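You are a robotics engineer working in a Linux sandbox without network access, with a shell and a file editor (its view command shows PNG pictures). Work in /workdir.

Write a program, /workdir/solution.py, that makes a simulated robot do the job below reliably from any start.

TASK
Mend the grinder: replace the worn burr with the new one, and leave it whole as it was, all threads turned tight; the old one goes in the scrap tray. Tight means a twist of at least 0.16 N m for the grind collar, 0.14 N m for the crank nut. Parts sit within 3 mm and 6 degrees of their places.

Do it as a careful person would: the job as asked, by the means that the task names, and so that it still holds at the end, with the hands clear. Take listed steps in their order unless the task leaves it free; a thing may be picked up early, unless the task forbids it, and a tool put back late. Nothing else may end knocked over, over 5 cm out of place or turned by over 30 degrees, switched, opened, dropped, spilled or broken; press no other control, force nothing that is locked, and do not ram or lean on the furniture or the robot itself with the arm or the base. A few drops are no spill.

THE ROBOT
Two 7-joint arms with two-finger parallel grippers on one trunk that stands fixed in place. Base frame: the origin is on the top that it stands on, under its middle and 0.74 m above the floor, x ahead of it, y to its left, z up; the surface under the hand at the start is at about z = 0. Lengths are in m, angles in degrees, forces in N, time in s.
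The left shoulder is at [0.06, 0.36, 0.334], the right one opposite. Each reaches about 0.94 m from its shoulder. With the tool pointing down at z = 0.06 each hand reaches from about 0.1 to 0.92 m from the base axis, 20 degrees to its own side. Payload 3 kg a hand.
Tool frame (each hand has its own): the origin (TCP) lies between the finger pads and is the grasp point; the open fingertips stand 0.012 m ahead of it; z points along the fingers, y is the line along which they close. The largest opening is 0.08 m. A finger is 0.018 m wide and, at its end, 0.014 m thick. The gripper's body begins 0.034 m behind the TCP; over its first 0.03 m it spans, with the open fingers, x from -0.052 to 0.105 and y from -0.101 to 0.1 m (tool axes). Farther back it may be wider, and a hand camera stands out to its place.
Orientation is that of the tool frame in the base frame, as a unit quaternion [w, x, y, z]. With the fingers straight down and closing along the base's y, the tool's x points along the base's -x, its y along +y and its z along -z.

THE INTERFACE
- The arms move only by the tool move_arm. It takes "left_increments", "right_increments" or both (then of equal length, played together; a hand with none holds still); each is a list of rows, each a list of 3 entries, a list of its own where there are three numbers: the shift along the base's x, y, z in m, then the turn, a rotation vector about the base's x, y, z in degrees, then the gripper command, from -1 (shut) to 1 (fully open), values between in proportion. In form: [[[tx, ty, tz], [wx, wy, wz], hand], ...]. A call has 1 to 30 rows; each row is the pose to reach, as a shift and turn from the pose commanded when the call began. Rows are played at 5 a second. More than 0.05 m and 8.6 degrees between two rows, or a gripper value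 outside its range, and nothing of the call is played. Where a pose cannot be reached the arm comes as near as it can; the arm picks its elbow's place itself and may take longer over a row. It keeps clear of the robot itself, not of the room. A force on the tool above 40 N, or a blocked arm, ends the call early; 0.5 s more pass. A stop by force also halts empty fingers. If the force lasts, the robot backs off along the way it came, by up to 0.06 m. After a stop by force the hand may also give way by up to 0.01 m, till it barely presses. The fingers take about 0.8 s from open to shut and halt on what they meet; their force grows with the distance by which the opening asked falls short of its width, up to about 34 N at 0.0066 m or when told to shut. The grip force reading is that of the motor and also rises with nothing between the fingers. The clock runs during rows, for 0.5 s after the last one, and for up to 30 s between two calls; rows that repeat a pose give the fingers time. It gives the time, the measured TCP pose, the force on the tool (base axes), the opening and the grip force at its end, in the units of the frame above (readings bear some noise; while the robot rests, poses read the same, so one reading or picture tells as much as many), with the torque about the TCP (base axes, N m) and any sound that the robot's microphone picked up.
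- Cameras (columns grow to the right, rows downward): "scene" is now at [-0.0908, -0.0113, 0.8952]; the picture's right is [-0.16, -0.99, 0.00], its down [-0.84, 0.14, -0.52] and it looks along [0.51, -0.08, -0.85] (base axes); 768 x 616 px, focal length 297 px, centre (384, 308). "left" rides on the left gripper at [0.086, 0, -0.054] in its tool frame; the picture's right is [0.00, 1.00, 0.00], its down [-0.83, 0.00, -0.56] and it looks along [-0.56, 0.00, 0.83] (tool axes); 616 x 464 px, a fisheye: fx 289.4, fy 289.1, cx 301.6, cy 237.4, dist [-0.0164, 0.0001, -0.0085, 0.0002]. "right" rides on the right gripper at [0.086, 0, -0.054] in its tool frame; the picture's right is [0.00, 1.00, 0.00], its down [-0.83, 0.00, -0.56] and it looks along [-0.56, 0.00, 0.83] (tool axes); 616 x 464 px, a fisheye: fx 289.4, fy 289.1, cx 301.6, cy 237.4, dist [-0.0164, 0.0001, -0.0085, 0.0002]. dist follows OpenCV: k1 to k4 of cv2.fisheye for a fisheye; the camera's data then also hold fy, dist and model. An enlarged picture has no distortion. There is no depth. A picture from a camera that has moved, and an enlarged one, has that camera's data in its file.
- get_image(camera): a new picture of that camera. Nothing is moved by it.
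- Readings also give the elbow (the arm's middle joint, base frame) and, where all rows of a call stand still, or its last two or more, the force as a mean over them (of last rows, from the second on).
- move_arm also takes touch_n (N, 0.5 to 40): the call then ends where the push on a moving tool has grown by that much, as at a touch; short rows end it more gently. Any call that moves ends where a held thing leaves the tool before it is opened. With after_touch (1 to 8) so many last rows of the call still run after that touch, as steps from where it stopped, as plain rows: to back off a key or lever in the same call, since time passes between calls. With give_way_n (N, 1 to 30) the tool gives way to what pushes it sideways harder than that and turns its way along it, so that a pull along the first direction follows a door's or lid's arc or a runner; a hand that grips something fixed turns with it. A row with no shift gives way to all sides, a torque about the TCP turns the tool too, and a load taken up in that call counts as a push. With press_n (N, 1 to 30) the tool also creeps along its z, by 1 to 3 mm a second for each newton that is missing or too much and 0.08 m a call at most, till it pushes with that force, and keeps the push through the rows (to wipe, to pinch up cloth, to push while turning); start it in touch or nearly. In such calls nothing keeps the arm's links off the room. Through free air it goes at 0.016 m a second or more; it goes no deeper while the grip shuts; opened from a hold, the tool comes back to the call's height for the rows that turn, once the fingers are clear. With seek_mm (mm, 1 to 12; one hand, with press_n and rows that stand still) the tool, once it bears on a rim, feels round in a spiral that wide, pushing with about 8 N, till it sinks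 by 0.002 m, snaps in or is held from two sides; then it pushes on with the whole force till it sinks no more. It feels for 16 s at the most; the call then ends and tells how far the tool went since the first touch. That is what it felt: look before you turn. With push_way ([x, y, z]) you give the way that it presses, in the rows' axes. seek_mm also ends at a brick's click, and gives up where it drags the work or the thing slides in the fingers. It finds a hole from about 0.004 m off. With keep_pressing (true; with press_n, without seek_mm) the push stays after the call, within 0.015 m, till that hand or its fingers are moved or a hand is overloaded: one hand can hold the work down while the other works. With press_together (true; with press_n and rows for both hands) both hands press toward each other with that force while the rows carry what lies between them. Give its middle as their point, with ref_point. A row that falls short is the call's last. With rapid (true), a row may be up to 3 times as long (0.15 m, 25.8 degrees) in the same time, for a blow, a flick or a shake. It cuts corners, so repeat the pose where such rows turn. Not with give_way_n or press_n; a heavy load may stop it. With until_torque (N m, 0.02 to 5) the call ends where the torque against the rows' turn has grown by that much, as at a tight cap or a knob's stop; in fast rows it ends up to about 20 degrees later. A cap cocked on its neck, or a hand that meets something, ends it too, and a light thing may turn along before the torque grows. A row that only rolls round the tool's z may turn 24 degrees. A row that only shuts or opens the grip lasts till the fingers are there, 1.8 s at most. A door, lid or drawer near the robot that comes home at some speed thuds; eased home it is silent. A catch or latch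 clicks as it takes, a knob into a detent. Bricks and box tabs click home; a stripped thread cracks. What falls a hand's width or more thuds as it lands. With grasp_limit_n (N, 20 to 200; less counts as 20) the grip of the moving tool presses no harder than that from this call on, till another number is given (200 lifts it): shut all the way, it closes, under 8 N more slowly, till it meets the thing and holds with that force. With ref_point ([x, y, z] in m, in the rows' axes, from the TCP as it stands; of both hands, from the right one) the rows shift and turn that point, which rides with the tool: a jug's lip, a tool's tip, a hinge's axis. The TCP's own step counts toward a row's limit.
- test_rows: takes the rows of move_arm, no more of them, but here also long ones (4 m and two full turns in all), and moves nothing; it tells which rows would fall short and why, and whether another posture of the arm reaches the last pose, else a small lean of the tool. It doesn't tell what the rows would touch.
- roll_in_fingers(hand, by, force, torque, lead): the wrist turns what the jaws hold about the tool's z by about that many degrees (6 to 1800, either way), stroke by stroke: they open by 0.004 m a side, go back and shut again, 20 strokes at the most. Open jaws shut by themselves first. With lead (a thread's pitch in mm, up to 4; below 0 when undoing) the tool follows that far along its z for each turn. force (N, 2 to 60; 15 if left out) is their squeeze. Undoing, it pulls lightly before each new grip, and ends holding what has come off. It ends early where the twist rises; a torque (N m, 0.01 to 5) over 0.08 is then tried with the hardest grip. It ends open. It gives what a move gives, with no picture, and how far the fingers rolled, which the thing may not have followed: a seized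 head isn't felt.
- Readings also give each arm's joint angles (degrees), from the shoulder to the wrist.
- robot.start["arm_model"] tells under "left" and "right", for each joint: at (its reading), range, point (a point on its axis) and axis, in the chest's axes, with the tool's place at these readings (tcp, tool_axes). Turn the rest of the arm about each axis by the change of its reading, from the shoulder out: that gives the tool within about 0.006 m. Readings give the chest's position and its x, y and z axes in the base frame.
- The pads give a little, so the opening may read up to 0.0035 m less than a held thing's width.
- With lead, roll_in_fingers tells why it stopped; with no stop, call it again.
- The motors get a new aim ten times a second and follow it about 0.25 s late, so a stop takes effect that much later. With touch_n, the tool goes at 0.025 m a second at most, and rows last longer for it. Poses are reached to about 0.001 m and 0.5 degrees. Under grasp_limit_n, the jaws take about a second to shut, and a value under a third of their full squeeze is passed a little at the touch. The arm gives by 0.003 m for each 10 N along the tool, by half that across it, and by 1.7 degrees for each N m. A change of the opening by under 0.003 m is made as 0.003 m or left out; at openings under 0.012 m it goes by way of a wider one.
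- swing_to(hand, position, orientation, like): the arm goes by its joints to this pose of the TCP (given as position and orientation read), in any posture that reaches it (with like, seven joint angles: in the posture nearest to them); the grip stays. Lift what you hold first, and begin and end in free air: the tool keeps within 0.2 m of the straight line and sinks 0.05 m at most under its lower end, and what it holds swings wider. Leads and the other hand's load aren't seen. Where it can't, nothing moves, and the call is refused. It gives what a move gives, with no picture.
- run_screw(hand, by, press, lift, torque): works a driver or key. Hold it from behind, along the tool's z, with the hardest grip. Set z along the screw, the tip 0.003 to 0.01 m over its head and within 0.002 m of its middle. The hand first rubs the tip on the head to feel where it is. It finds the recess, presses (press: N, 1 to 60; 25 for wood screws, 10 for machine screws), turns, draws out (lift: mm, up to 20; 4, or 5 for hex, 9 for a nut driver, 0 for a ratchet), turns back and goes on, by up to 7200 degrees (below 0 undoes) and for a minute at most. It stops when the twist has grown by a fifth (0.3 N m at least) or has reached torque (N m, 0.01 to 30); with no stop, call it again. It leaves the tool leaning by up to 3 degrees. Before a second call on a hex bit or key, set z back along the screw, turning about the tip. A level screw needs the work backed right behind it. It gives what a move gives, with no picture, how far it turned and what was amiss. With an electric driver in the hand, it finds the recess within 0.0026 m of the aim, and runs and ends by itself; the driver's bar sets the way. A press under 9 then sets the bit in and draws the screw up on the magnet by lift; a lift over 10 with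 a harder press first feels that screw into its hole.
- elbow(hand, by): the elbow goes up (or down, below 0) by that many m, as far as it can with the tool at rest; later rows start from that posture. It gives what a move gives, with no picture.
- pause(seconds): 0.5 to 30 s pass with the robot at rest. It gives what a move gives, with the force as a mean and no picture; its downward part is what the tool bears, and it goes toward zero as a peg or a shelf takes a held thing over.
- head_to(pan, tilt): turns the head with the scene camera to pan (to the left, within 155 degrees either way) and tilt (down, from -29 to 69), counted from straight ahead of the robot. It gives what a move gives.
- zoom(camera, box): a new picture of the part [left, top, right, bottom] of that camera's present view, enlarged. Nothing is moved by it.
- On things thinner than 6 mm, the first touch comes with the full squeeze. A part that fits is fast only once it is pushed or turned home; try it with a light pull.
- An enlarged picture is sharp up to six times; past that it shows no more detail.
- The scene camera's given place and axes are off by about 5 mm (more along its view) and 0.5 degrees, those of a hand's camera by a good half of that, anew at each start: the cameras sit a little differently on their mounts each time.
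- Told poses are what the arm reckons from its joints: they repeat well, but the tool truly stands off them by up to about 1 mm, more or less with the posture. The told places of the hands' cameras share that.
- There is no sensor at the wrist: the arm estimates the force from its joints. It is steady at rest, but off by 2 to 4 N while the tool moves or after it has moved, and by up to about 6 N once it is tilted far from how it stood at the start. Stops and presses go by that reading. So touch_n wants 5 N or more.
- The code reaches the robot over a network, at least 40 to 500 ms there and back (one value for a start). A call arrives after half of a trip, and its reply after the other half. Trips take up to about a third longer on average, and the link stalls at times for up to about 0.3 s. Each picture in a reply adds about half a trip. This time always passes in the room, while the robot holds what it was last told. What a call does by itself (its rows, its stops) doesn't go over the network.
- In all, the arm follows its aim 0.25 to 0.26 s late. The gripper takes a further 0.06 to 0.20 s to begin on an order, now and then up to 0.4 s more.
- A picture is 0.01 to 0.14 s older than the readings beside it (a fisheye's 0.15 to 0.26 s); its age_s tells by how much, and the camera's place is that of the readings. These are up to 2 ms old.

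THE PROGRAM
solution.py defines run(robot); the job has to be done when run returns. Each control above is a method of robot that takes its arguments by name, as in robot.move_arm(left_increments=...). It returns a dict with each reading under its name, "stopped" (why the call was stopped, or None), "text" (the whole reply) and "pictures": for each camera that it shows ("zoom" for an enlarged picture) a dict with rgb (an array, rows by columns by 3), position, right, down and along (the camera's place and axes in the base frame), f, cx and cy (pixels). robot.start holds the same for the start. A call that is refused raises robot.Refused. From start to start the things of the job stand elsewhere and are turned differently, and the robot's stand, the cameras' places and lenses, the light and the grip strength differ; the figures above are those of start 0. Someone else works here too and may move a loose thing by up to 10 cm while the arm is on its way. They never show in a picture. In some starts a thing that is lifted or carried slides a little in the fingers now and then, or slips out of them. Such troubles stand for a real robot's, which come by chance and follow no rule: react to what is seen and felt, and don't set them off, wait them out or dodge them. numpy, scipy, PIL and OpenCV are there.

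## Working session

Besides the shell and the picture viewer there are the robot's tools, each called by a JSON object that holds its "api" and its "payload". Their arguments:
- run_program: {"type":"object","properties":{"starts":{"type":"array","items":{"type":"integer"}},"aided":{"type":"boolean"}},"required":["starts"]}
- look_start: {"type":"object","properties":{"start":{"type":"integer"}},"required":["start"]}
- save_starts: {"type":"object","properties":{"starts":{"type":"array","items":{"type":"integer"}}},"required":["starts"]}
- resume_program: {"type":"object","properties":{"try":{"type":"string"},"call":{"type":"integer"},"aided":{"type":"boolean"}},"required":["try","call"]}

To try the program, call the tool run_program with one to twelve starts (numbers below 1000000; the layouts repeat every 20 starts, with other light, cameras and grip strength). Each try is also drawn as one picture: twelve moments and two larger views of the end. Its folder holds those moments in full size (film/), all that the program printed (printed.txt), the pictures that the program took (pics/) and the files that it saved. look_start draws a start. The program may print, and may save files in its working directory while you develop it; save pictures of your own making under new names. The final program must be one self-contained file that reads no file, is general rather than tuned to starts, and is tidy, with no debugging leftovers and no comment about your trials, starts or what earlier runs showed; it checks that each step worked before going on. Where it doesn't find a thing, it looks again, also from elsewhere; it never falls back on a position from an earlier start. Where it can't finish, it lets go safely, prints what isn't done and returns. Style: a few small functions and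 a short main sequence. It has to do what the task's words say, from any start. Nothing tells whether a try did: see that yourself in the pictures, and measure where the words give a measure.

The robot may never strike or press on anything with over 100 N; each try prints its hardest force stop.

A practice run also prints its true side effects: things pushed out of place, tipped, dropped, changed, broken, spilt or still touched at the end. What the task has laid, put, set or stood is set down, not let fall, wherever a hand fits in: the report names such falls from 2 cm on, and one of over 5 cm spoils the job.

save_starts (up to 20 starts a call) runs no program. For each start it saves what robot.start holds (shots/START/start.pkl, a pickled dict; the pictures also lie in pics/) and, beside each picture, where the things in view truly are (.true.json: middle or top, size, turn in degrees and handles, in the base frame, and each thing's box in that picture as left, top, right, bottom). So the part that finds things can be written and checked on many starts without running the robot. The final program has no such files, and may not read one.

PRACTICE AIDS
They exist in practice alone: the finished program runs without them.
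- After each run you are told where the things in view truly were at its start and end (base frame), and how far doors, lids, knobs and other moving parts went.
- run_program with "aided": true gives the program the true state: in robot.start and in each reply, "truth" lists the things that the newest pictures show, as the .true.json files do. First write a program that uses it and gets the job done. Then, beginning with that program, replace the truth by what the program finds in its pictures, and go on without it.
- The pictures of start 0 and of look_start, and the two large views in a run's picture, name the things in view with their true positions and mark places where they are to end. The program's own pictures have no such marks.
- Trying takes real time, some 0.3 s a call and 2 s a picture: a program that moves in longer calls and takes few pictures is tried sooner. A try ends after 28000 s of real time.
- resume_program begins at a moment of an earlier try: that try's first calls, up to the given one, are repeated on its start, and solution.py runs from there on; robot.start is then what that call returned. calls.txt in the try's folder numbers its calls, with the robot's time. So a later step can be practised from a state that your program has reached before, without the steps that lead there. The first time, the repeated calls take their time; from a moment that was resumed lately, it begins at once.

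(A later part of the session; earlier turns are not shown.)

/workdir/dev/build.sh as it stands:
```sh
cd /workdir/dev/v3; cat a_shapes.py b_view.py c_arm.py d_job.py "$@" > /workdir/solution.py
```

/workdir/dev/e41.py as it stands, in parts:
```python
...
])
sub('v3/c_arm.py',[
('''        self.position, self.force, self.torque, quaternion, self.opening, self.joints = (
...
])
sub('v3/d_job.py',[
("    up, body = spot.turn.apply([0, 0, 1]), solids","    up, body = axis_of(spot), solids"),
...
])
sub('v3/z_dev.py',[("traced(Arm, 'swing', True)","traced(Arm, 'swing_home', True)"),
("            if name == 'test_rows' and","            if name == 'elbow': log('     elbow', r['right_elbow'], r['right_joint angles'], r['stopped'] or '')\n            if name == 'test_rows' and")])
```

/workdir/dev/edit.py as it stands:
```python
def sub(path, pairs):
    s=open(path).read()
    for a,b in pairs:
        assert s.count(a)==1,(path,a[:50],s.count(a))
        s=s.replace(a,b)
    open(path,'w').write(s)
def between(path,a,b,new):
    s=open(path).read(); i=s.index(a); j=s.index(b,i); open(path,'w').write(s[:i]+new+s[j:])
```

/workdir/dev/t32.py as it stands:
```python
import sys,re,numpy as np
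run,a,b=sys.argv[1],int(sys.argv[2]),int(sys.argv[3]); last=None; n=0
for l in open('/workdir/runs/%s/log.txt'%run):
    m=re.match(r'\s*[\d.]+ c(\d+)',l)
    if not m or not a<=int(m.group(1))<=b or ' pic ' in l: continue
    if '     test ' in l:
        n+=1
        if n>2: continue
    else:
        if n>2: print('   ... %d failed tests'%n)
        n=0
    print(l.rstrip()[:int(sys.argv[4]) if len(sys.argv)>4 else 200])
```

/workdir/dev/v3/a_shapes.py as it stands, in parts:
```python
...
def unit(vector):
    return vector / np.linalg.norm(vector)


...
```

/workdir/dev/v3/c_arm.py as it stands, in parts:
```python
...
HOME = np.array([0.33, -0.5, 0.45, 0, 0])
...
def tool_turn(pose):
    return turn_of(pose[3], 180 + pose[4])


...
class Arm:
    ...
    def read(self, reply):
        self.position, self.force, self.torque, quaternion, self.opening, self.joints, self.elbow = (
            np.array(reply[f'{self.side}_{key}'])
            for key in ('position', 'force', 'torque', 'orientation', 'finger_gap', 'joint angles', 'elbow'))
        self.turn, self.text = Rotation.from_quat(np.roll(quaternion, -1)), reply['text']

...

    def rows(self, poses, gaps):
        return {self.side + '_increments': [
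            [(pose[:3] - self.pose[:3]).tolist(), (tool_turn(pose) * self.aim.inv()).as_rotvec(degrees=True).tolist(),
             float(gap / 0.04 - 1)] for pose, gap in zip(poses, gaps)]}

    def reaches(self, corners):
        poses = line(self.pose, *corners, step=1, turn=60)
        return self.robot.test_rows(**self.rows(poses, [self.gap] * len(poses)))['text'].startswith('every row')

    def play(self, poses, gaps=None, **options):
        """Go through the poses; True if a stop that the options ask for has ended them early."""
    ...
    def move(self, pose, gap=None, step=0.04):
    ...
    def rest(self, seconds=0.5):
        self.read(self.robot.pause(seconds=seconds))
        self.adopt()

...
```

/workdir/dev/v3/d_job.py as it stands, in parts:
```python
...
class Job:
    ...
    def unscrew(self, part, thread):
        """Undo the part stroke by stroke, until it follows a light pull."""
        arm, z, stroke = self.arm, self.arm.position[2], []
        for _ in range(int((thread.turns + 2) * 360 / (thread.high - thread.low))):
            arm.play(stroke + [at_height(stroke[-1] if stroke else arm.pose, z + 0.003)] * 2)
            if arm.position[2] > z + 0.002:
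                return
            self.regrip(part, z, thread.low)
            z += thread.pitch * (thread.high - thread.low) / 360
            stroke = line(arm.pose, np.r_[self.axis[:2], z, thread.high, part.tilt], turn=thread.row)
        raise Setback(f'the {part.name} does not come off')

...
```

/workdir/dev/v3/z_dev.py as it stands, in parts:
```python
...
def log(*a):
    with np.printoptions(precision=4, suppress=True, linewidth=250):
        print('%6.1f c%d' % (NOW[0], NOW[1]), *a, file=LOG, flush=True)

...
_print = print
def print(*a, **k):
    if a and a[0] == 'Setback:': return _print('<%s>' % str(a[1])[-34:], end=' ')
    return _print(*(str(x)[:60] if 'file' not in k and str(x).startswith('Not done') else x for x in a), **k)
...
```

View /workdir/runs/028_start92/film.png

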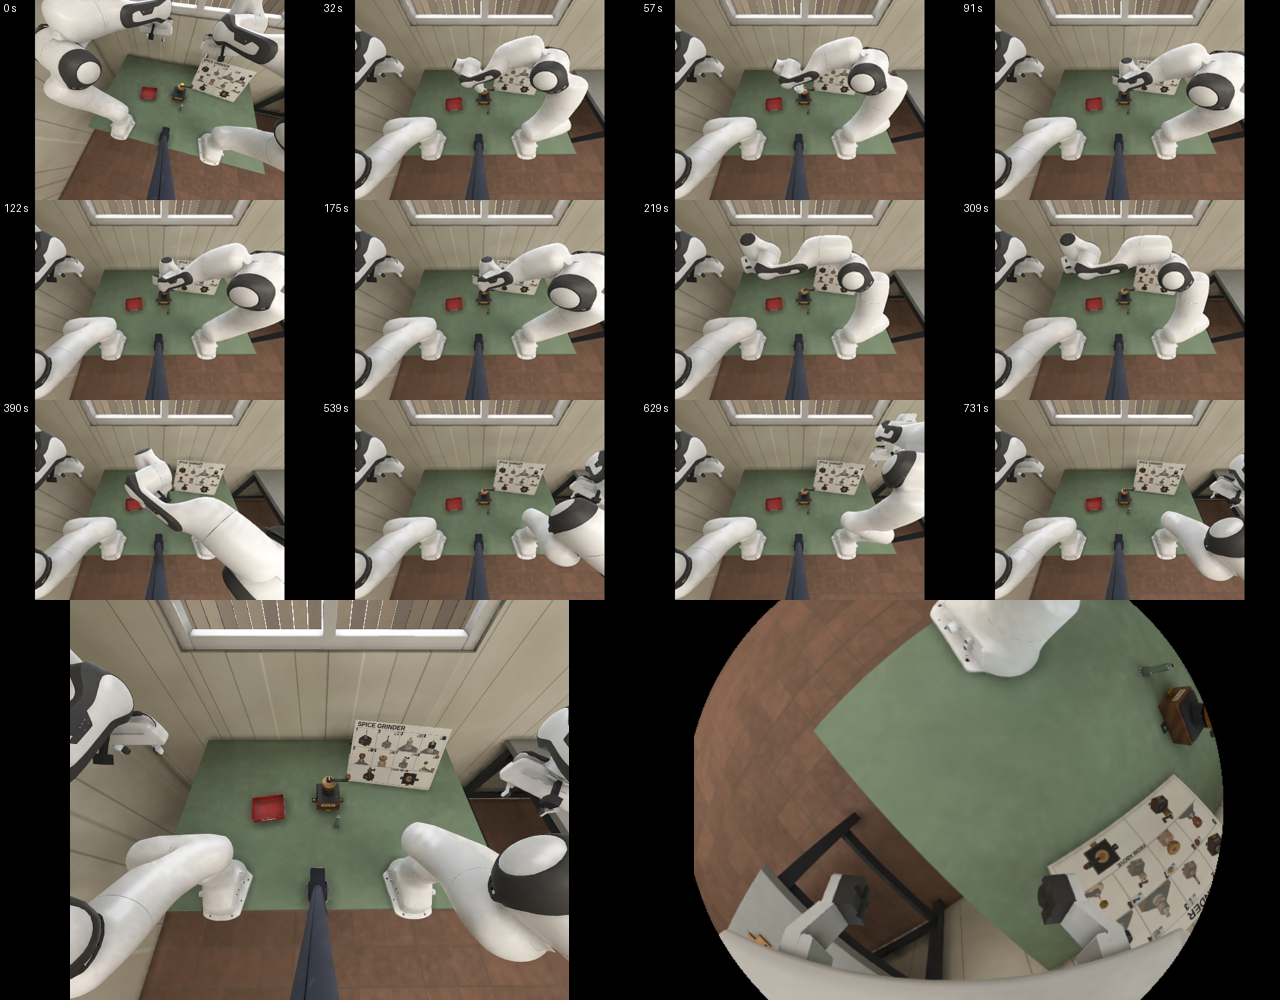

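```bash
cd /workdir/dev; cat > t42.py <<'EOF'
import glob,re,os,numpy as np
for f in sorted(glob.glob('/workdir/runs/02[2-9]_*/log.txt')+glob.glob('/workdir/runs/03*_*/log.txt')):
    L=open(f).read().split('\n'); part=None; tag=f[14:25]; last=-9
    for i,l in enumerate(L):
        m=re.search(r'>> grasp ([a-z ]+)',l)
        if m: part=m.group(1).strip()
        ev=('left the tool' in l and '     move' in l) or 'FUMBLE' in l or ('has slipped' in l and '!!' in l)
        if ev and i>last+6:
            last=i
            pos=re.findall(r'\[\s*(-?[\d.]+)\s+(-?[\d.]+)\s+(-?[\d.]+)',l)
            T=[re.search(r'TRUE \[\[(.*?)\], (.*?), (\d+)',x) for x in L[i:i+60] if 'TRUE' in x and (' '+part+' [' in x or ' '+part+' Spot' in x)]
            T=[t for t in T if t]; t=T[min(len(T)-1,2)] if T else None
            p=np.array(pos[0],float) if pos else np.zeros(3)
            e=np.array(t.group(1).split(','),float) if t else p
            print(tag,'F' if 'FUMBLE' in l else 'R',part[-6:].rjust(6),p.round(2),'-> %s tilt %s'%(e.round(2),t.group(3)) if t else '-> ?','d %.2f'%np.hypot(*(e-p)[:2]))
EOF
python t42.py
```

```text
Traceback (most recent call last):
  File "/workdir/dev/t42.py", line 11, in <module>
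    T=[re.search(r'TRUE \[\[(.*?)\], (.*?), (\d+)',x) for x in L[i:i+60] if 'TRUE' in x and (' '+part+' [' in x or ' '+part+' Spot' in x)]
                                                                                             ~~~^~~~~
TypeError: can only concatenate str (not "NoneType") to str
```

```bash
cd /workdir/dev; grep -m3 -n "grasp\|take" ../runs/023_start44/log.txt | cut -c1-150; sed -i "s/m=re.search(r'>> grasp (\[a-z \]+)',l)/m=re.search(r'>> (?:grasp|take|remove|mount|scrap) ([a-z ]+)',l)/" t42.py; python t42.py
```

```text
Traceback (most recent call last):
  File "/workdir/dev/t42.py", line 11, in <module>
    T=[re.search(r'TRUE \[\[(.*?)\], (.*?), (\d+)',x) for x in L[i:i+60] if 'TRUE' in x and (' '+part+' [' in x or ' '+part+' Spot' in x)]
                                                                                             ~~~^~~~~
TypeError: can only concatenate str (not "NoneType") to str
```

```bash
cd /workdir/dev; grep -n ">>" ../runs/023_start44/log.txt | head -8| cut -c1-150; grep -m2 FUMBLE ../runs/023_start44/log.txt; sed -i "s/(?:grasp|take|remove|mount|scrap) /\\\\w+ (?=crank|hopper|grind|worn|new)/; s/part=None/part='?'/" t42.py; python t42.py
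```

```text
1:   0.0 c0 >> survey 
19:  50.7 c45 >> locate new burr
34:  63.8 c63 >> close_on crank nut [0.3701, 0.0498, 0.1965, 90.0, 0.0]
36:  73.8 c69 >> unscrew crank nut
41: 161.4 c96 >> free_hand 
42: 165.8 c99 >> remove crank nut
43: 165.8 c99 >> locate crank nut
61: 177.3 c119 >> close_on crank nut [0.4444, -0.1502, 0.015, 20.0, 5.0]
 161.4 c96 FUMBLE crank nut [ 0.4467 -0.1545  0.2402]
 274.2 c208 FUMBLE crank [0.4945 0.0416 0.1863]
023_start44 F nk nut [ 0.45 -0.15  0.24] -> [ 0.44 -0.15  0.01] tilt 0 d 0.00
023_start44 R nk nut [ 0.24 -0.07  0.07] -> [ 0.25 -0.08  0.01] tilt 0 d 0.02
023_start44 F  crank [0.49 0.04 0.19] -> ? d 0.00
023_start44 F  cover [ 0.52 -0.    0.12] -> [ 0.53 -0.01  0.01] tilt 0 d 0.01
023_start44 F hopper [0.34 0.16 0.24] -> [0.25 0.12 0.02] tilt 180 d 0.10
023_start44 F collar [0.48 0.13 0.24] -> [0.53 0.14 0.03] tilt 90 d 0.06
023_start44 F g ring [ 0.22 -0.05  0.18] -> [0.12 0.08 0.02] tilt 90 d 0.17
023_start45 F nk nut [ 0.48 -0.01  0.22] -> [ 0.78 -0.21  0.01] tilt 180 d 0.37
023_start45 F  crank [ 0.25 -0.02  0.12] -> [ 0.3  -0.02  0.02] tilt 2 d 0.05
023_start45 F  cover [ 0.24 -0.03  0.19] -> [ 0.24 -0.03  0.01] tilt 0 d 0.01
023_start45 R  cover [0.22 0.01 0.07] -> [0.29 0.03 0.01] tilt 0 d 0.07
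023_start45 F hopper [ 0.27 -0.02  0.12] -> [ 0.52 -0.03  0.02] tilt 0 d 0.26
023_start45 R hopper [ 0.52 -0.03  0.08] -> [ 0.52 -0.03  0.02] tilt 0 d 0.00
023_start45 F collar [ 0.27 -0.09  0.23] -> [-0.08 -0.16  0.02] tilt 180 d 0.35
023_start45 F g ring [0.36 0.13 0.21] -> [0.36 0.13 0.02] tilt 0 d 0.00
023_start45 F n burr [ 0.34 -0.24  0.29] -> [ 0.27 -0.15  0.01] tilt 94 d 0.12
023_start45 R n burr [ 0.43 -0.31  0.07] -> [ 0.45 -0.28  0.01] tilt 94 d 0.03
023_start45 F w burr [ 0.36 -0.24  0.14] -> [ 0.34 -0.32  0.01] tilt 94 d 0.08
023_start45 R w burr [ 0.43 -0.28  0.07] -> [ 0.34 -0.32  0.01] tilt 94 d 0.10
023_start46 R nk nut [ 0.32 -0.05  0.22] -> [ 0.38 -0.22  0.01] tilt 0 d 0.18
023_start46 F nk nut [ 0.39 -0.24  0.24] -> [ 0.38 -0.22  0.01] tilt 0 d 0.03
023_start46 F  crank [0.35 0.08 0.22] -> [0.39 0.04 0.01] tilt 79 d 0.06
023_start46 F  cover [ 0.38 -0.16  0.23] -> [ 0.35 -0.16  0.01] tilt 180 d 0.03
023_start46 F hopper [ 0.45 -0.02  0.2 ] -> [0.6  0.01 0.02] tilt 0 d 0.16
023_start46 F collar [0.2  0.04 0.2 ] -> [ 0.2  -0.    0.02] tilt 0 d 0.05
023_start46 F g ring [0.51 0.02 0.15] -> [0.51 0.02 0.02] tilt 0 d 0.01
023_start46 R n burr [ 0.32 -0.05  0.27] -> [0.36 0.18 0.06] tilt 0 d 0.24
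023_start46 F w burr [ 0.32 -0.08  0.3 ] -> [ 0.3  -0.27  0.01] tilt 94 d 0.19
023_start47 F nk nut [0.25 0.02 0.22] -> [ 0.22 -0.17  0.01] tilt 180 d 0.19
023_start47 F  crank [ 0.18 -0.05  0.22] -> [ 0.22 -0.02  0.01] tilt 79 d 0.05
023_start47 F  cover [ 0.32 -0.25  0.15] -> [ 0.32 -0.26  0.01] tilt 0 d 0.01
023_start47 F hopper [0.21 0.05 0.2 ] -> [0.2  0.03 0.02] tilt 0 d 0.03
023_start47 F collar [0.34 0.11 0.24] -> [0.17 0.28 0.03] tilt 90 d 0.25
023_start47 F n burr [ 0.21 -0.15  0.22] -> [ 0.21 -0.33  0.01] tilt 94 d 0.18
023_start47 F w burr [0.27 0.05 0.18] -> [0.27 0.04 0.05] tilt 0 d 0.01
023_start48 F nk nut [ 0.55 -0.06  0.22] -> [ 0.54 -0.06  0.01] tilt 0 d 0.01
023_start48 F  cover [0.33 0.08 0.23] -> [0.42 0.06 0.01] tilt 0 d 0.10
023_start48 F hopper [0.5  0.02 0.12] -> [0.5  0.02 0.02] tilt 0 d 0.00
023_start48 F collar [ 0.45 -0.28  0.2 ] -> [ 0.16 -0.57  0.02] tilt 180 d 0.42
023_start48 F g ring [0.31 0.05 0.18] -> [0.3  0.08 0.02] tilt 90 d 0.04
023_start48 R n burr [ 0.42 -0.1   0.25] -> [ 0.35 -0.31  0.01] tilt 93 d 0.22
023_start48 F n burr [ 0.42 -0.33  0.19] -> [ 0.35 -0.31  0.01] tilt 93 d 0.07
023_start48 F w burr [ 0.29 -0.15  0.2 ] -> ? d 0.00
023_start49 F nk nut [0.26 0.04 0.22] -> [0.27 0.03 0.01] tilt 0 d 0.01
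023_start49 F  crank [ 0.37 -0.21  0.22] -> [ 0.34 -0.18  0.05] tilt 80 d 0.04
023_start49 F  cover [ 0.34 -0.16  0.23] -> [ 0.22 -0.16  0.01] tilt 0 d 0.11
023_start49 F hopper [ 0.42 -0.21  0.2 ] -> [ 0.37 -0.05  0.23] tilt 0 d 0.17
023_start49 F collar [ 0.21 -0.04  0.2 ] -> [ 0.37 -0.05  0.1 ] tilt 0 d 0.16
023_start49 F g ring [ 0.39 -0.28  0.18] -> [ 0.37 -0.05  0.09] tilt 0 d 0.23
023_start49 F n burr [ 0.36 -0.2   0.29] -> [ 0.37 -0.05  0.13] tilt 0 d 0.15
023_start49 F w burr [ 0.18 -0.12  0.14] -> [ 0.12 -0.19  0.05] tilt 0 d 0.10
023_start49 R w burr [ 0.25 -0.05  0.2 ] -> [ 0.12 -0.19  0.05] tilt 0 d 0.19
023_start50 F nk nut [0.34 0.09 0.22] -> [0.43 0.2  0.01] tilt 0 d 0.15
023_start50 F  crank [0.42 0.09 0.15] -> [0.47 0.09 0.01] tilt 79 d 0.04
023_start50 F  cover [0.38 0.12 0.19] -> [0.37 0.12 0.01] tilt 0 d 0.01
023_start50 F hopper [0.39 0.12 0.24] -> [0.37 0.11 0.02] tilt 0 d 0.03
023_start50 F collar [0.15 0.15 0.23] -> [0.19 0.14 0.02] tilt 180 d 0.04
023_start50 F g ring [ 0.3  -0.16  0.15] -> [ 0.29 -0.2   0.02] tilt 0 d 0.03
023_start50 F n burr [0.34 0.16 0.26] -> ? d 0.00
023_start50 F w burr [ 0.27 -0.09  0.22] -> [ 0.24 -0.15  0.01] tilt 94 d 0.07
023_start51 F nk nut [ 0.39 -0.02  0.22] -> [ 0.38 -0.02  0.01] tilt 0 d 0.01
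023_start51 F  crank [ 0.44 -0.01  0.19] -> [0.5  0.06 0.02] tilt 2 d 0.09
023_start51 F  cover [ 0.45 -0.03  0.15] -> [0.48 0.   0.02] tilt 168 d 0.04
023_start51 F hopper [0.32 0.08 0.16] -> [0.33 0.1  0.02] tilt 0 d 0.02
023_start51 F collar [0.35 0.09 0.24] -> [0.32 0.09 0.02] tilt 0 d 0.02
023_start51 F g ring [ 0.47 -0.02  0.18] -> [ 0.45 -0.    0.02] tilt 90 d 0.02
023_start51 F n burr [ 0.26 -0.17  0.29] -> [ 0.2  -0.15  0.01] tilt 94 d 0.07
023_start51 F w burr [0.34 0.01 0.23] -> [0.34 0.01 0.05] tilt 0 d 0.00
024_start53 R hopper [ 0.32 -0.1   0.24] -> ? d 0.00
024_start54 R w burr [ 0.42 -0.03  0.29] -> [ 0.42 -0.03  0.05] tilt 0 d 0.00
024_start54 R g ring [ 0.14 -0.19  0.21] -> [ 0.17 -0.2   0.02] tilt 0 d 0.04
024_start56 R  cover [ 0.45 -0.01  0.23] -> [ 0.43 -0.12  0.01] tilt 175 d 0.11
025_start72 R g ring [ 0.41 -0.28  0.05] -> [ 0.41 -0.28  0.02] tilt 0 d 0.00
026_start74 R nk nut [0.24 0.15 0.07] -> [0.24 0.14 0.01] tilt 90 d 0.01
026_start74 R hopper [ 0.24 -0.5   0.08] -> [ 0.23 -0.5   0.02] tilt 0 d 0.01
026_start76 R nk nut [0.4  0.18 0.07] -> [0.45 0.19 0.01] tilt 90 d 0.05
026_start76 R  cover [0.52 0.08 0.07] -> [0.27 0.   0.16] tilt 0 d 0.27
026_start77 R nk nut [0.27 0.09 0.07] -> [ 0.23 -0.04  0.01] tilt 0 d 0.14
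026_start77 R g ring [0.36 0.27 0.12] -> [0.36 0.27 0.02] tilt 90 d 0.01
026_start78 R hopper [0.57 0.03 0.08] -> [0.57 0.03 0.02] tilt 0 d 0.00
026_start78 R g ring [ 0.36 -0.56  0.07] -> [ 0.34 -0.59  0.02] tilt 90 d 0.04
028_start85 R  crank [ 0.31 -0.38  0.07] -> [ 0.28 -0.39  0.02] tilt 2 d 0.03
028_start86 R nk nut [ 0.32 -0.05  0.35] -> ? d 0.00
028_start92 R nk nut [ 0.48 -0.02  0.22] -> [ 0.76 -0.16  0.02] tilt 47 d 0.31
028_start96 R w burr [ 0.34 -0.05  0.14] -> [ 0.4  -0.09  0.01] tilt 92 d 0.07
```

```bash
cd /workdir/dev; python t32.py 028_start85 455 515 230 | grep -v choose; python t32.py 028_start88 362 392 230 | grep find; for s in 81 82 83 84 85 86 87 88 90 93 96; do grep -A1 '>> unscrew' ../runs/028_start$s/log.txt | awk '{print $2}' | tr -d 'c-' | tr '\n' ' ' | awk '{printf "%d/%d ", $2-$1, $4-$3}'; done
```

```text
 721.2 c462      move {'touch_n': 10}  [] [ 0.5482 -0.0659  0.0207] [-2.   0.5  0.9] Tz -0.07 gap 0.0776
 729.2 c470 >> insert hopper cover
 731.5 c471      move {'touch_n': 6} stopped in row 2 (right hand): the force on the tool changed by as much as  [] [ 0.3699 -0.0993  0.1938] [-0.8 -0.7  1.4] Tz 0.22 gap 0.0558
 735.1 c474      move {'touch_n': 6} stopped in row 1 (right hand): the force on the tool changed by as much as  [] [ 0.37   -0.0995  0.1725] [-2.6  1.   1.8] Tz -0.21 gap 0.0558
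 746.5 c475      move {'press_n': 8, 'seek_mm': 4, 'push_way': [0, 0, -1]} stopped in row 4 (right hand): it sank and bears again, or is held from two ['the right tool went since the first touch: [0.0005, 0.0011, -0.0017]'] [ 0.37
 747.5 c476      move {'touch_n': 6} stopped in row 1 (right hand): the force on the tool changed by as much as  [] [ 0.3706 -0.0983  0.1709] [-1.4 -1.8  0.1] Tz -0.04 gap 0.0558
 752.5 c477      move {'press_n': 8, 'seek_mm': 4, 'push_way': [0, 0, -1]} stopped in row 4 (right hand): it sank and bears again, or is held from two ['the right tool went since the first touch: [-0.0003, -0.0016, -0.0001]'] [ 0.
 753.4 c478      move {'touch_n': 6} stopped in row 1 (right hand): the force on the tool changed by as much as  [] [ 0.3702 -0.0997  0.1707] [-1.6  0.4  1.1] Tz 0.07 gap 0.0558
 753.4 c478 !! insert hopper cover the hopper cover does not go in [ 0.3702 -0.0997  0.1707] [91.6207  0.    ]
 753.4 c478 !! mount hopper cover the hopper cover does not go in [ 0.3702 -0.0997  0.1707] [91.6207  0.    ]
 753.4 c478 >> free_hand
 758.4 c481 >> park
 758.4 c481    landing  -> (0.0205 0) [0.0s]
 768.8 c490      move {'touch_n': 6} stopped in row 10 (right hand): the force on the tool changed by as much as [] [ 0.5491 -0.0648  0.0253] [-2.1 -0.8  3. ] Tz 0.03 gap 0.0558
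 770.1 c491      move {'touch_n': 6} stopped in row 3 (right hand): the force on the tool changed by as much as  [] [ 0.549  -0.0646  0.0253] [0.6 0.5 1.4] Tz -0.08 gap 0.0558
 772.3 c493 >> mount hopper cover
 772.3 c493 >> locate hopper cover
 777.6 c502    recognise hopper cover [0.5486, -0.0649, 0.0] -> Spot([548.4 -65.5   0. ] ypr[0. 0. 0.] 0.94) [0.3s] TRUE [[0.548, -0.065, 0.01], -129.0, 0, [0.0, 0.019]]
 777.6 c504    find hopper cover Spot([548.4 -65.5   0. ] ypr[0. 0. 0.] 0.94) 0.02 15 -> Spot([548.4 -65.5   0. ] ypr[0. 0. 0.] 0.96) [0.1s] TRUE [[0.548, -0.065, 0.01], -129.0, 0, [0.0, 0.019]]
 777.6 c504 >> grasp hopper cover
 786.4 c512      move {'touch_n': 10}  [] [ 0.5481 -0.0656  0.0209] [-0.4 -0.2 -0.2] Tz 0.14 gap 0.0764
 608.5 c366    find grind collar Spot([239.   56.8   0. ] ypr[-133.2    0.   -66.6] 0.00) 0.02 15 -> Spot([238.6  56.8   0. ] ypr[-133.2    0.   -66.6] 0.73) [0.1s] TRUE [[0.239, 0.057, 0.017], -109.0, 0, [0.0, 0.034]]
23/23 23/23 23/23 25/25 25/23 25/3 23/23 23/23 23/23 23/23 23/23 
```

```bash
cd /workdir/dev; python - <<'EOF'
from edit import *
between('v3/c_arm.py',"    def rows(self, poses, gaps):","    def reaches(",'''    def rows(self, poses, gaps):
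        rows = []
        for pose, gap in zip(poses, gaps):
            turn = (tool_turn(pose) * self.aim.inv()).as_rotvec(degrees=True)
            if abs(pose[3] - self.pose[3]) > 180:
                turn -= 360 * unit(turn)
            rows.append([(pose[:3] - self.pose[:3]).tolist(), turn.tolist(), float(gap / 0.04 - 1)])
        return {self.side + '_increments': rows}

''')
sub('v3/d_job.py',[("range(int((thread.turns + 2) * 360 / (thread.high - thread.low)))","range(2 * thread.turns * 360 // (thread.high - thread.low))")])
EOF
cat > v3/z_elbow.py <<'EOF'


def run(robot):
    job = Job(robot); arm = job.arm
    left = Arm(robot, 'left'); left.rest(); left.move(HOME * [1, -1, 1, 1, 1])
    arm.move(HOME); arm.move(np.array([0.37, 0, 0.4, -20, 0.]))
    for goal in [0.37, 0, 0.4, 210, 0], [0.33, -0.5, 0.45, 0, 0], [0.37, 0, 0.4, 200, 20], [0.37, 0, 0.4, -10, 45], [0.37, 0, 0.4, 170, 0], [0.37, 0, 0.4, -10, 0]:
        goal = np.array(goal, float)
        ok = arm.reaches([goal]); arm.move(goal); print(ok, np.round(arm.joints).astype(int).tolist(), end='; ')
EOF
sh build.sh z_elbow.py
```

```text
(no output)
```

{"api": "run_program", "payload": {"starts": [1], "aided": true}}

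```text
start 1: the program ran to its end; ended at 45 s after 16 calls; force stops 0; side effects: none; picture: runs/029_start1/film.png
truly, at the start (base frame, m): new burr middle [0.223, -0.244, 0.052], turned 174.0 degrees; hopper cover middle [0.37, 0.0, 0.155], turned -90.0 degrees; grinder crank middle [0.37, -0.038, 0.188], turned -90.0 degrees; grind collar middle [0.37, 0.0, 0.101], turned -90.0 degrees; copper hopper middle [0.37, 0.0, 0.131], turned -90.0 degrees; crank nut middle [0.37, 0.0, 0.189], turned -90.0 degrees; mill scrap top [0.441, 0.25, 0.004], turned -62.0 degrees; leaflet middle [0.609, -0.261, 0.133], turned -90.0 degrees; scrap tray middle [0.441, 0.25, 0.018], turned -62.0 degrees
truly, at the end (base frame, m): new burr middle [0.223, -0.244, 0.052], turned 174.0 degrees; hopper cover middle [0.37, 0.0, 0.155], turned -90.0 degrees; grinder crank middle [0.37, -0.038, 0.188], turned -90.0 degrees; grind collar middle [0.37, 0.0, 0.101], turned -90.0 degrees; copper hopper middle [0.37, 0.0, 0.131], turned -90.0 degrees; crank nut middle [0.37, 0.0, 0.189], turned -90.0 degrees; mill scrap top [0.441, 0.25, 0.004], turned -62.0 degrees
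True [34, -15, 14, 125, 4, 70, -164]; True [-37, -47, 6, 142, 5, 85, -33]; True [31, -26, 19, 139, -2, 48, -149]; True [-4, 4, 40, 107, 30, 102, 45]; False [18, -17, 28, 125, 8, 71, -128]; False [-13, -27, 53, 124, 22, 74, 41];
```

```bash
cd /workdir/dev; python - <<'EOF'
from edit import *
sub('v3/c_arm.py',[("""            turn = (tool_turn(pose) * self.aim.inv()).as_rotvec(degrees=True)
            if abs(pose[3] - self.pose[3]) > 180:
                turn -= 360 * unit(turn)
""","""            turn, yaw = (tool_turn(pose) * self.aim.inv()).as_rotvec(degrees=True), pose[3] - self.pose[3]
            if abs(yaw) > 90 and turn[2] * yaw < 0:  # the long way round
                turn -= 360 * unit(turn)
""")])
sub('v3/z_dev.py',[("return _print('<%s>' % str(a[1])[-34:], end=' ')","return None if 'fumbled' in str(a[1]) else _print('<%s>' % str(a[1]).split(';')[0][-26:], end=' ')")])
EOF
sh build.sh z_dev.py z_drop.py; python -c "import ast;ast.parse(open('/workdir/solution.py').read())"
```

```text
(no output)
```

{"api": "run_program", "payload": {"starts": [97,98,99,100,101,102,103,104,105,106,107,108], "aided": true}}

```text
start 97: the program ran to its end; ended at 1080 s after 858 calls; force stops 0; side effects: none; picture: runs/030_start97/film.png
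truly, at the start (base frame, m): new burr middle [0.548, -0.069, 0.052], turned -104.0 degrees; hopper cover middle [0.42, -0.1, 0.155], turned -90.0 degrees; grinder crank middle [0.42, -0.138, 0.188], turned -90.0 degrees; grind collar middle [0.42, -0.1, 0.101], turned -90.0 degrees; copper hopper middle [0.42, -0.1, 0.131], turned -90.0 degrees; crank nut middle [0.42, -0.1, 0.189], turned -90.0 degrees; mill scrap top [0.513, 0.117, 0.004], turned -87.0 degrees; leaflet middle [0.569, -0.471, 0.133], turned -103.0 degrees
truly, at the end (base frame, m): new burr middle [0.548, -0.069, 0.052], turned -104.0 degrees; grinding ring middle [0.42, -0.1, 0.091], turned -94.0 degrees; hopper cover middle [0.312, 0.154, 0.01], turned -96.0 degrees; grinder crank middle [0.212, -0.078, 0.021], turned -96.0 degrees; grind collar middle [0.42, -0.1, 0.107], turned -11.0 degrees; copper hopper middle [0.288, -0.332, 0.021], turned -154.0 degrees; crank nut middle [0.311, 0.057, 0.008], turned -85.0 degrees; worn burr middle [0.42, -0.1, 0.128], turned -90.0 degrees; mill scrap top [0.513, 0.117, 0.004], turned -87.0 degrees
[collar] <t to be found on the table> <t to be found on the table> <t to be found on the table> <t to be found on the table> <t to be found on the table> <t to be found on the table> <t to be found on the table> Not done: take off the grind collar, take off the grinding r

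start 98: the program ran to its end; ended at 228 s after 1760 calls; force stops 0; side effects: none; picture: runs/030_start98/film.png
truly, at the start (base frame, m): new burr middle [0.286, -0.362, 0.052], turned 56.0 degrees; hopper cover middle [0.32, -0.05, 0.155], turned -90.0 degrees; grinder crank middle [0.32, -0.088, 0.188], turned -90.0 degrees; grind collar middle [0.32, -0.05, 0.101], turned -90.0 degrees; copper hopper middle [0.32, -0.05, 0.131], turned -90.0 degrees; crank nut middle [0.32, -0.05, 0.189], turned -90.0 degrees; mill scrap top [0.343, 0.283, 0.004], turned -119.0 degrees; leaflet middle [0.523, -0.351, 0.133], turned -72.0 degrees
truly, at the end (base frame, m): new burr middle [0.286, -0.362, 0.052], turned 56.0 degrees; hopper cover middle [0.32, -0.05, 0.155], turned -90.0 degrees; grinder crank middle [0.32, -0.088, 0.188], turned -90.0 degrees; grind collar middle [0.32, -0.05, 0.101], turned -90.0 degrees; copper hopper middle [0.32, -0.05, 0.131], turned -90.0 degrees; crank nut middle [0.32, -0.05, 0.189], turned -90.0 degrees; mill scrap top [0.343, 0.283, 0.004], turned -119.0 degrees
<the hand cannot get there> <the hand cannot get there> <the hand cannot get there> <the hand cannot get there> <the hand cannot get there> <the hand cannot get there> <the hand cannot get there> <the hand cannot get there> Not done: find the new burr, take off the crank nut, take of

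start 99: the program ran to its end; ended at 1276 s after 914 calls; force stops 0; side effects: none; picture: runs/030_start99/film.png
truly, at the start (base frame, m): new burr middle [0.122, -0.244, 0.052], turned -70.0 degrees; hopper cover middle [0.32, -0.1, 0.155], turned -90.0 degrees; grinder crank middle [0.32, -0.138, 0.188], turned -90.0 degrees; grind collar middle [0.32, -0.1, 0.101], turned -90.0 degrees; copper hopper middle [0.32, -0.1, 0.131], turned -90.0 degrees; crank nut middle [0.32, -0.1, 0.189], turned -90.0 degrees; mill scrap top [0.303, 0.104, 0.004], turned -68.0 degrees; leaflet middle [0.521, -0.461, 0.133], turned -69.0 degrees; scrap tray middle [0.303, 0.104, 0.018], turned -68.0 degrees
truly, at the end (base frame, m): hopper cover middle [0.32, -0.1, 0.155], turned -90.0 degrees; grinder crank middle [0.321, -0.138, 0.189], turned -90.0 degrees; grind collar middle [0.32, -0.1, 0.101], turned -10.0 degrees; copper hopper middle [0.32, -0.1, 0.131], turned 175.0 degrees; crank nut middle [0.32, -0.1, 0.189], turned 37.0 degrees; worn burr middle [0.302, 0.105, 0.056], turned -110.0 degrees; mill scrap top [0.303, 0.104, 0.004], turned -68.0 degrees; scrap tray middle [0.303, 0.104, 0.018], turned -68.0 degrees
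[nk nut] <e held thing left the tool> [w burr] [collar] [ cover] [crank] The grinder is mended.

start 100: the program ran to its end; ended at 872 s after 569 calls; force stops 0; side effects: none; picture: runs/030_start100/film.png
truly, at the start (base frame, m): new burr middle [0.276, -0.24, 0.052], turned -50.0 degrees; hopper cover middle [0.37, -0.1, 0.155], turned -90.0 degrees; grinder crank middle [0.37, -0.138, 0.188], turned -90.0 degrees; grind collar middle [0.37, -0.1, 0.101], turned -90.0 degrees; copper hopper middle [0.37, -0.1, 0.131], turned -90.0 degrees; crank nut middle [0.37, -0.1, 0.189], turned -90.0 degrees; worn burr middle [0.37, -0.1, 0.128], turned -90.0 degrees; mill scrap top [0.287, 0.09, 0.004], turned -90.0 degrees; leaflet middle [0.593, -0.372, 0.133], turned -109.0 degrees
truly, at the end (base frame, m): new burr middle [0.37, -0.1, 0.128], turned 30.0 degrees; hopper cover middle [0.37, -0.1, 0.155], turned -52.0 degrees; grinder crank middle [0.371, -0.138, 0.188], turned -90.0 degrees; grind collar middle [0.37, -0.1, 0.101], turned -19.0 degrees; copper hopper middle [0.37, -0.1, 0.131], turned -86.0 degrees; crank nut middle [0.37, -0.1, 0.189], turned 101.0 degrees; worn burr middle [0.287, 0.092, 0.056], turned -110.0 degrees; mill scrap top [0.287, 0.09, 0.004], turned -90.0 degrees; scrap tray middle [0.287, 0.09, 0.018], turned -90.0 degrees; leaflet middle [0.593, -0.372, 0.133], turned -109.0 degrees
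[ cover] The grinder is mended.

start 101: the program ran to its end; ended at 761 s after 799 calls; force stops 0; side effects: mill hopper on the floor; picture: runs/030_start101/film.png
truly, at the start (base frame, m): new burr middle [0.223, -0.244, 0.052], turned 174.0 degrees; hopper cover middle [0.37, 0.0, 0.155], turned -90.0 degrees; grinder crank middle [0.37, -0.038, 0.188], turned -90.0 degrees; grind collar middle [0.37, 0.0, 0.101], turned -90.0 degrees; copper hopper middle [0.37, 0.0, 0.131], turned -90.0 degrees; crank nut middle [0.37, 0.0, 0.189], turned -90.0 degrees; worn burr middle [0.37, 0.0, 0.128], turned -90.0 degrees; mill scrap top [0.441, 0.25, 0.004], turned -62.0 degrees; scrap tray middle [0.441, 0.25, 0.018], turned -62.0 degrees; leaflet middle [0.609, -0.261, 0.133], turned -90.0 degrees
truly, at the end (base frame, m): new burr middle [0.223, -0.244, 0.052], turned 174.0 degrees; grinding ring middle [0.37, 0.0, 0.091], turned -90.0 degrees; hopper cover middle [0.411, -0.21, 0.01], turned -136.0 degrees; grinder crank middle [0.247, -0.127, 0.013], turned 15.0 degrees; grind collar middle [0.37, 0.0, 0.101], turned -90.0 degrees; copper hopper middle [0.726, 0.351, -0.713], turned 108.0 degrees; crank nut middle [0.263, 0.129, 0.008], turned -80.0 degrees; worn burr middle [0.37, 0.0, 0.128], turned -91.0 degrees; mill scrap top [0.441, 0.25, 0.004], turned -62.0 degrees
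[crank] [ cover] [hopper] <t to be found on the table> <t to be found on the table> <t to be found on the table> <t to be found on the table> <t to be found on the table> <t to be found on the table> <t to be found on the table> Not done: take off the hopper, take off the grind collar, ta

start 102: the program ran to its end; ended at 1143 s after 781 calls; force stops 0; side effects: none; picture: runs/030_start102/film.png
truly, at the start (base frame, m): new burr middle [0.392, -0.12, 0.052], turned 82.0 degrees; hopper cover middle [0.37, 0.0, 0.155], turned -90.0 degrees; grinder crank middle [0.37, -0.038, 0.188], turned -90.0 degrees; grind collar middle [0.37, 0.0, 0.101], turned -90.0 degrees; copper hopper middle [0.37, 0.0, 0.131], turned -90.0 degrees; crank nut middle [0.37, 0.0, 0.189], turned -90.0 degrees; worn burr middle [0.37, 0.0, 0.128], turned -90.0 degrees; mill scrap top [0.527, 0.251, 0.004], turned -78.0 degrees; leaflet middle [0.641, -0.284, 0.133], turned -96.0 degrees
truly, at the end (base frame, m): new burr middle [0.37, 0.0, 0.128], turned -152.0 degrees; hopper cover middle [0.371, 0.0, 0.155], turned 5.0 degrees; grinder crank middle [0.342, -0.357, 0.013], turned 164.0 degrees; grind collar middle [0.37, 0.0, 0.101], turned -33.0 degrees; copper hopper middle [0.37, 0.0, 0.131], turned -87.0 degrees; crank nut middle [0.239, 0.129, 0.008], turned -74.0 degrees; worn burr middle [0.528, 0.254, 0.056], turned -22.0 degrees; mill scrap top [0.527, 0.251, 0.004], turned -78.0 degrees; leaflet middle [0.641, -0.284, 0.133], turned -96.0 degrees
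[crank] [ cover] [g ring] [g ring] [collar] <the arm fell short> <the arm fell short> <the arm fell short> <the arm fell short> <the arm fell short> <the arm fell short> <the arm fell short> <the arm fell short> <the arm fell short> <the arm fell short> <the arm fell short> <the arm fell short> <the arm fell short> <the arm fell short> <the arm fell short> <the arm fell short> Not done: fit the crank, fit the crank nut, check the crank

start 103: the program ran to its end; ended at 1278 s after 1036 calls; force stops 1, the hardest at 40 N; side effects: none; picture: runs/030_start103/film.png
truly, at the start (base frame, m): new burr middle [0.293, -0.278, 0.052], turned 117.0 degrees; hopper cover middle [0.32, -0.1, 0.155], turned -90.0 degrees; grinder crank middle [0.32, -0.138, 0.188], turned -90.0 degrees; grind collar middle [0.32, -0.1, 0.101], turned -90.0 degrees; copper hopper middle [0.32, -0.1, 0.131], turned -90.0 degrees; crank nut middle [0.32, -0.1, 0.189], turned -90.0 degrees; mill scrap top [0.402, 0.139, 0.004], turned -93.0 degrees; leaflet middle [0.511, -0.448, 0.133], turned -103.0 degrees
truly, at the end (base frame, m): new burr middle [0.32, -0.1, 0.128], turned 150.0 degrees; hopper cover middle [0.32, -0.1, 0.155], turned -91.0 degrees; grinder crank middle [0.32, -0.138, 0.188], turned -91.0 degrees; grind collar middle [0.32, -0.1, 0.101], turned 30.0 degrees; copper hopper middle [0.32, -0.1, 0.131], turned 179.0 degrees; crank nut middle [0.32, -0.1, 0.189], turned -79.0 degrees; worn burr middle [0.401, 0.14, 0.056], turned -22.0 degrees; mill scrap top [0.402, 0.139, 0.004], turned -93.0 degrees; scrap tray middle [0.402, 0.139, 0.018], turned -93.0 degrees
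[nk nut] [n burr] [collar] <he hopper does not snap in> <s are from after the stop)> [hopper] [hopper] The grinder is mended.

start 104: the program ran to its end; ended at 1294 s after 1069 calls; force stops 0; side effects: none; picture: runs/030_start104/film.png
truly, at the start (base frame, m): new burr middle [0.411, -0.182, 0.052], turned 151.0 degrees; hopper cover middle [0.37, 0.05, 0.155], turned -90.0 degrees; grinder crank middle [0.37, 0.012, 0.188], turned -90.0 degrees; grind collar middle [0.37, 0.05, 0.101], turned -90.0 degrees; copper hopper middle [0.37, 0.05, 0.131], turned -90.0 degrees; crank nut middle [0.37, 0.05, 0.189], turned -90.0 degrees; mill scrap top [0.314, 0.265, 0.004], turned -90.0 degrees; leaflet middle [0.609, -0.265, 0.133], turned -98.0 degrees
truly, at the end (base frame, m): new burr middle [0.37, 0.05, 0.128], turned -150.0 degrees; hopper cover middle [0.37, 0.05, 0.155], turned -89.0 degrees; grinder crank middle [0.371, 0.012, 0.188], turned -90.0 degrees; grind collar middle [0.37, 0.05, 0.101], turned -24.0 degrees; copper hopper middle [0.37, 0.05, 0.131], turned -11.0 degrees; crank nut middle [0.37, 0.05, 0.189], turned -94.0 degrees; worn burr middle [0.313, 0.265, 0.056], turned 147.0 degrees; mill scrap top [0.314, 0.265, 0.004], turned -90.0 degrees; scrap tray middle [0.314, 0.265, 0.018], turned -90.0 degrees
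[nk nut] [ cover] [n burr] <e held thing left the tool> [collar] [hopper] The grinder is mended.

start 105: the program ran to its end; ended at 1110 s after 867 calls; force stops 0; side effects: none; picture: runs/030_start105/film.png
truly, at the start (base frame, m): new burr middle [0.406, -0.209, 0.052], turned 168.0 degrees; hopper cover middle [0.37, -0.1, 0.155], turned -90.0 degrees; grinder crank middle [0.37, -0.138, 0.188], turned -90.0 degrees; grind collar middle [0.37, -0.1, 0.101], turned -90.0 degrees; copper hopper middle [0.37, -0.1, 0.131], turned -90.0 degrees; crank nut middle [0.37, -0.1, 0.189], turned -90.0 degrees; mill scrap top [0.448, 0.117, 0.004], turned -80.0 degrees; leaflet middle [0.651, -0.429, 0.133], turned -94.0 degrees; scrap tray middle [0.448, 0.117, 0.018], turned -80.0 degrees
truly, at the end (base frame, m): new burr middle [0.37, -0.099, 0.128], turned -31.0 degrees; hopper cover middle [0.37, -0.1, 0.155], turned 135.0 degrees; grinder crank middle [0.37, -0.138, 0.188], turned -92.0 degrees; grind collar middle [0.37, -0.1, 0.101], turned -22.0 degrees; copper hopper middle [0.37, -0.1, 0.131], turned -99.0 degrees; crank nut middle [0.37, -0.1, 0.189], turned -101.0 degrees; worn burr middle [0.448, 0.118, 0.056], turned -61.0 degrees; mill scrap top [0.448, 0.117, 0.004], turned -80.0 degrees; scrap tray middle [0.448, 0.117, 0.018], turned -80.0 degrees
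[crank] [ cover] [collar] <e held thing left the tool> <e held thing left the tool> The grinder is mended.

start 106: the program ran to its end; ended at 1287 s after 1054 calls; force stops 0; side effects: mill burr worn was dropped, not set down; picture: runs/030_start106/film.png
truly, at the start (base frame, m): new burr middle [0.117, -0.19, 0.052], turned -101.0 degrees; hopper cover middle [0.32, -0.05, 0.155], turned -90.0 degrees; grinder crank middle [0.32, -0.088, 0.188], turned -90.0 degrees; grind collar middle [0.32, -0.05, 0.101], turned -90.0 degrees; copper hopper middle [0.32, -0.05, 0.131], turned -90.0 degrees; crank nut middle [0.32, -0.05, 0.189], turned -90.0 degrees; mill scrap top [0.365, 0.181, 0.004], turned -118.0 degrees; leaflet middle [0.535, -0.283, 0.133], turned -99.0 degrees; scrap tray middle [0.365, 0.181, 0.018], turned -118.0 degrees
truly, at the end (base frame, m): new burr middle [0.32, -0.05, 0.128], turned -89.0 degrees; hopper cover middle [0.32, -0.05, 0.155], turned -87.0 degrees; grinder crank middle [0.32, -0.088, 0.188], turned -89.0 degrees; grind collar middle [0.32, -0.05, 0.101], turned -7.0 degrees; copper hopper middle [0.32, -0.05, 0.131], turned -84.0 degrees; crank nut middle [0.405, -0.005, 0.008], turned -27.0 degrees; worn burr middle [0.385, 0.206, 0.014], turned 134.0 degrees; mill scrap top [0.371, 0.189, 0.004], turned -117.0 degrees; scrap tray middle [0.371, 0.189, 0.018], turned -117.0 degrees; leaflet middle [0.535, -0.283, 0.133], turned -99.0 degrees
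[nk nut] [n burr] <mething over the worn burr> <mething over the worn burr> <the hand cannot get there> <e held thing left the tool> [g ring] [collar] [hopper] <he hopper does not snap in> <the hand cannot get there> <the hand cannot get there> <the hand cannot get there> <the hand cannot get there> <the hand cannot get there> <the hand cannot get there> <the hand cannot get there> <the hand cannot get there> Not done: fit the crank nut, check the crank

start 107: the program ran to its end; ended at 1279 s after 933 calls; force stops 0; side effects: none; picture: runs/030_start107/film.png
truly, at the start (base frame, m): new burr middle [0.275, 0.019, 0.052], turned -39.0 degrees; hopper cover middle [0.32, -0.05, 0.155], turned -90.0 degrees; grinder crank middle [0.32, -0.088, 0.188], turned -90.0 degrees; grind collar middle [0.32, -0.05, 0.101], turned -90.0 degrees; copper hopper middle [0.32, -0.05, 0.131], turned -90.0 degrees; crank nut middle [0.32, -0.05, 0.189], turned -90.0 degrees; worn burr middle [0.32, -0.05, 0.128], turned -90.0 degrees; mill scrap top [0.355, 0.25, 0.004], turned -88.0 degrees; leaflet middle [0.496, -0.336, 0.133], turned -82.0 degrees
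truly, at the end (base frame, m): new burr middle [0.32, -0.05, 0.128], turned -30.0 degrees; hopper cover middle [0.32, -0.05, 0.155], turned -127.0 degrees; grinder crank middle [0.32, -0.088, 0.188], turned -90.0 degrees; grind collar middle [0.32, -0.05, 0.101], turned -21.0 degrees; copper hopper middle [0.32, -0.05, 0.131], turned -88.0 degrees; crank nut middle [0.32, -0.05, 0.189], turned -21.0 degrees; worn burr middle [0.355, 0.256, 0.056], turned 134.0 degrees; mill scrap top [0.355, 0.257, 0.004], turned -86.0 degrees; leaflet middle [0.496, -0.336, 0.133], turned -82.0 degrees
[crank] [n burr] [g ring] [g ring] [g ring] The grinder is mended.

start 108: the program ran to its end; ended at 1443 s after 988 calls; force stops 0; side effects: none; picture: runs/030_start108/film.png
truly, at the start (base frame, m): new burr middle [0.282, -0.133, 0.052], turned -174.0 degrees; hopper cover middle [0.42, -0.1, 0.155], turned -90.0 degrees; grinder crank middle [0.42, -0.138, 0.188], turned -90.0 degrees; grind collar middle [0.42, -0.1, 0.101], turned -90.0 degrees; copper hopper middle [0.42, -0.1, 0.131], turned -90.0 degrees; crank nut middle [0.42, -0.1, 0.189], turned -90.0 degrees; mill scrap top [0.543, 0.21, 0.004], turned -90.0 degrees; leaflet middle [0.632, -0.412, 0.133], turned -79.0 degrees
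truly, at the end (base frame, m): new burr middle [0.42, -0.1, 0.128], turned 150.0 degrees; hopper cover middle [0.42, -0.101, 0.155], turned -91.0 degrees; grinder crank middle [0.42, -0.138, 0.188], turned -90.0 degrees; grind collar middle [0.42, -0.1, 0.101], turned 44.0 degrees; copper hopper middle [0.42, -0.1, 0.131], turned -83.0 degrees; crank nut middle [0.42, -0.1, 0.189], turned 50.0 degrees; worn burr middle [0.541, 0.211, 0.056], turned -20.0 degrees; mill scrap top [0.543, 0.21, 0.004], turned -90.0 degrees
[hopper] [collar] [crank] [crank] [crank] The grinder is mended.
```

```bash
cd /workdir
cd dev; python t32.py 030_start98 50 300 250 | head -24; echo; grep -n '!!' ../runs/030_start102/log.txt | cut -c1-200 | sed -n '9,16p'
```

```text
  51.2 c53    find crank Spot([320.  -49.9 168. ] ypr[0. 0. 0.] 0.00) 0.003 180 -> Spot([320.4 -50.4 168. ] ypr[-90.   0.   0.] 0.51) [0.8s] TRUE [[0.32, -0.088, 0.188], -90.0, 3, [0.164, 0.213]]
  51.2 c53 >> locate new burr
  51.2 c55    choose 0.08 0.02 -> [0.3, -0.05, 0.37, 80.0, 20.0] [0.1s]
  57.2 c62    strays []
  57.2 c64    choose 0.08 0.02 -> [0.2, 0.0, 0.37, 40.0, 20.0] [0.1s]
  61.5 c69    strays [[-124.0, 13.0]]
  61.5 c71    recognise new burr [-0.1243, 0.0135, 0.0] -> Spot([-59.6 -18.    0. ] ypr[0. 0. 0.] 0.26) [0.1s] TRUE [[0.286, -0.362, 0.052], 56.0, 0, [0.0, 0.104]]
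  61.5 c73      test right hand would fall short: row 3, 4, 5, 6 (row 3: the arm would meet the robot's body; short by 0.033 m and 19.0 degrees; no cle
  61.5 c74      test right hand would fall short: row 5, 6, 7 (row 5: the arm would meet the robot's body; short by 0.184 m and 0.0 degrees; no clear p
   ... 208 failed tests
  61.5 c280 !! choose 0.036 0.012 the hand cannot get there [0.2003 0.0005 0.3701] [40. 20.]
  61.5 c280 !! locate new burr the hand cannot get there [0.2003 0.0005 0.3701] [40. 20.]
  61.5 c280 >> free_hand
  83.2 c282 >> locate new burr
  83.2 c284      test right hand would fall short: row 3, 4, 5, 6 (row 3: the arm would meet the robot's body; short by 0.034 m and 20.0 degrees; no cle
  83.2 c285      test right hand would fall short: row 5, 6, 7 (row 5: the arm would meet the robot's body; short by 0.185 m and 0.0 degrees; no clear p

342:1080.2 c748 !! mount crank the arm fell short [ 0.3103 -0.3316  0.0928] [73.7935 13.6929]
344:1083.9 c750 !! free_hand  the arm fell short [ 0.3103 -0.3316  0.0928] [73.7935 13.6929]
346:1087.6 c752 !! free_hand  the arm fell short [ 0.3103 -0.3316  0.0928] [73.7935 13.6929]
348:1091.2 c754 !! free_hand  the arm fell short [ 0.3103 -0.3316  0.0928] [73.7935 13.6929]
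350:1094.9 c756 !! free_hand  the arm fell short [ 0.3103 -0.3316  0.0928] [73.7935 13.6929]
352:1098.6 c758 !! free_hand  the arm fell short [ 0.3103 -0.3316  0.0928] [73.7935 13.6929]
354:1102.2 c760 !! free_hand  the arm fell short [ 0.3103 -0.3316  0.0928] [73.7935 13.6929]
356:1105.9 c762 !! free_hand  the arm fell short [ 0.3103 -0.3316  0.0928] [73.7935 13.6929]
```

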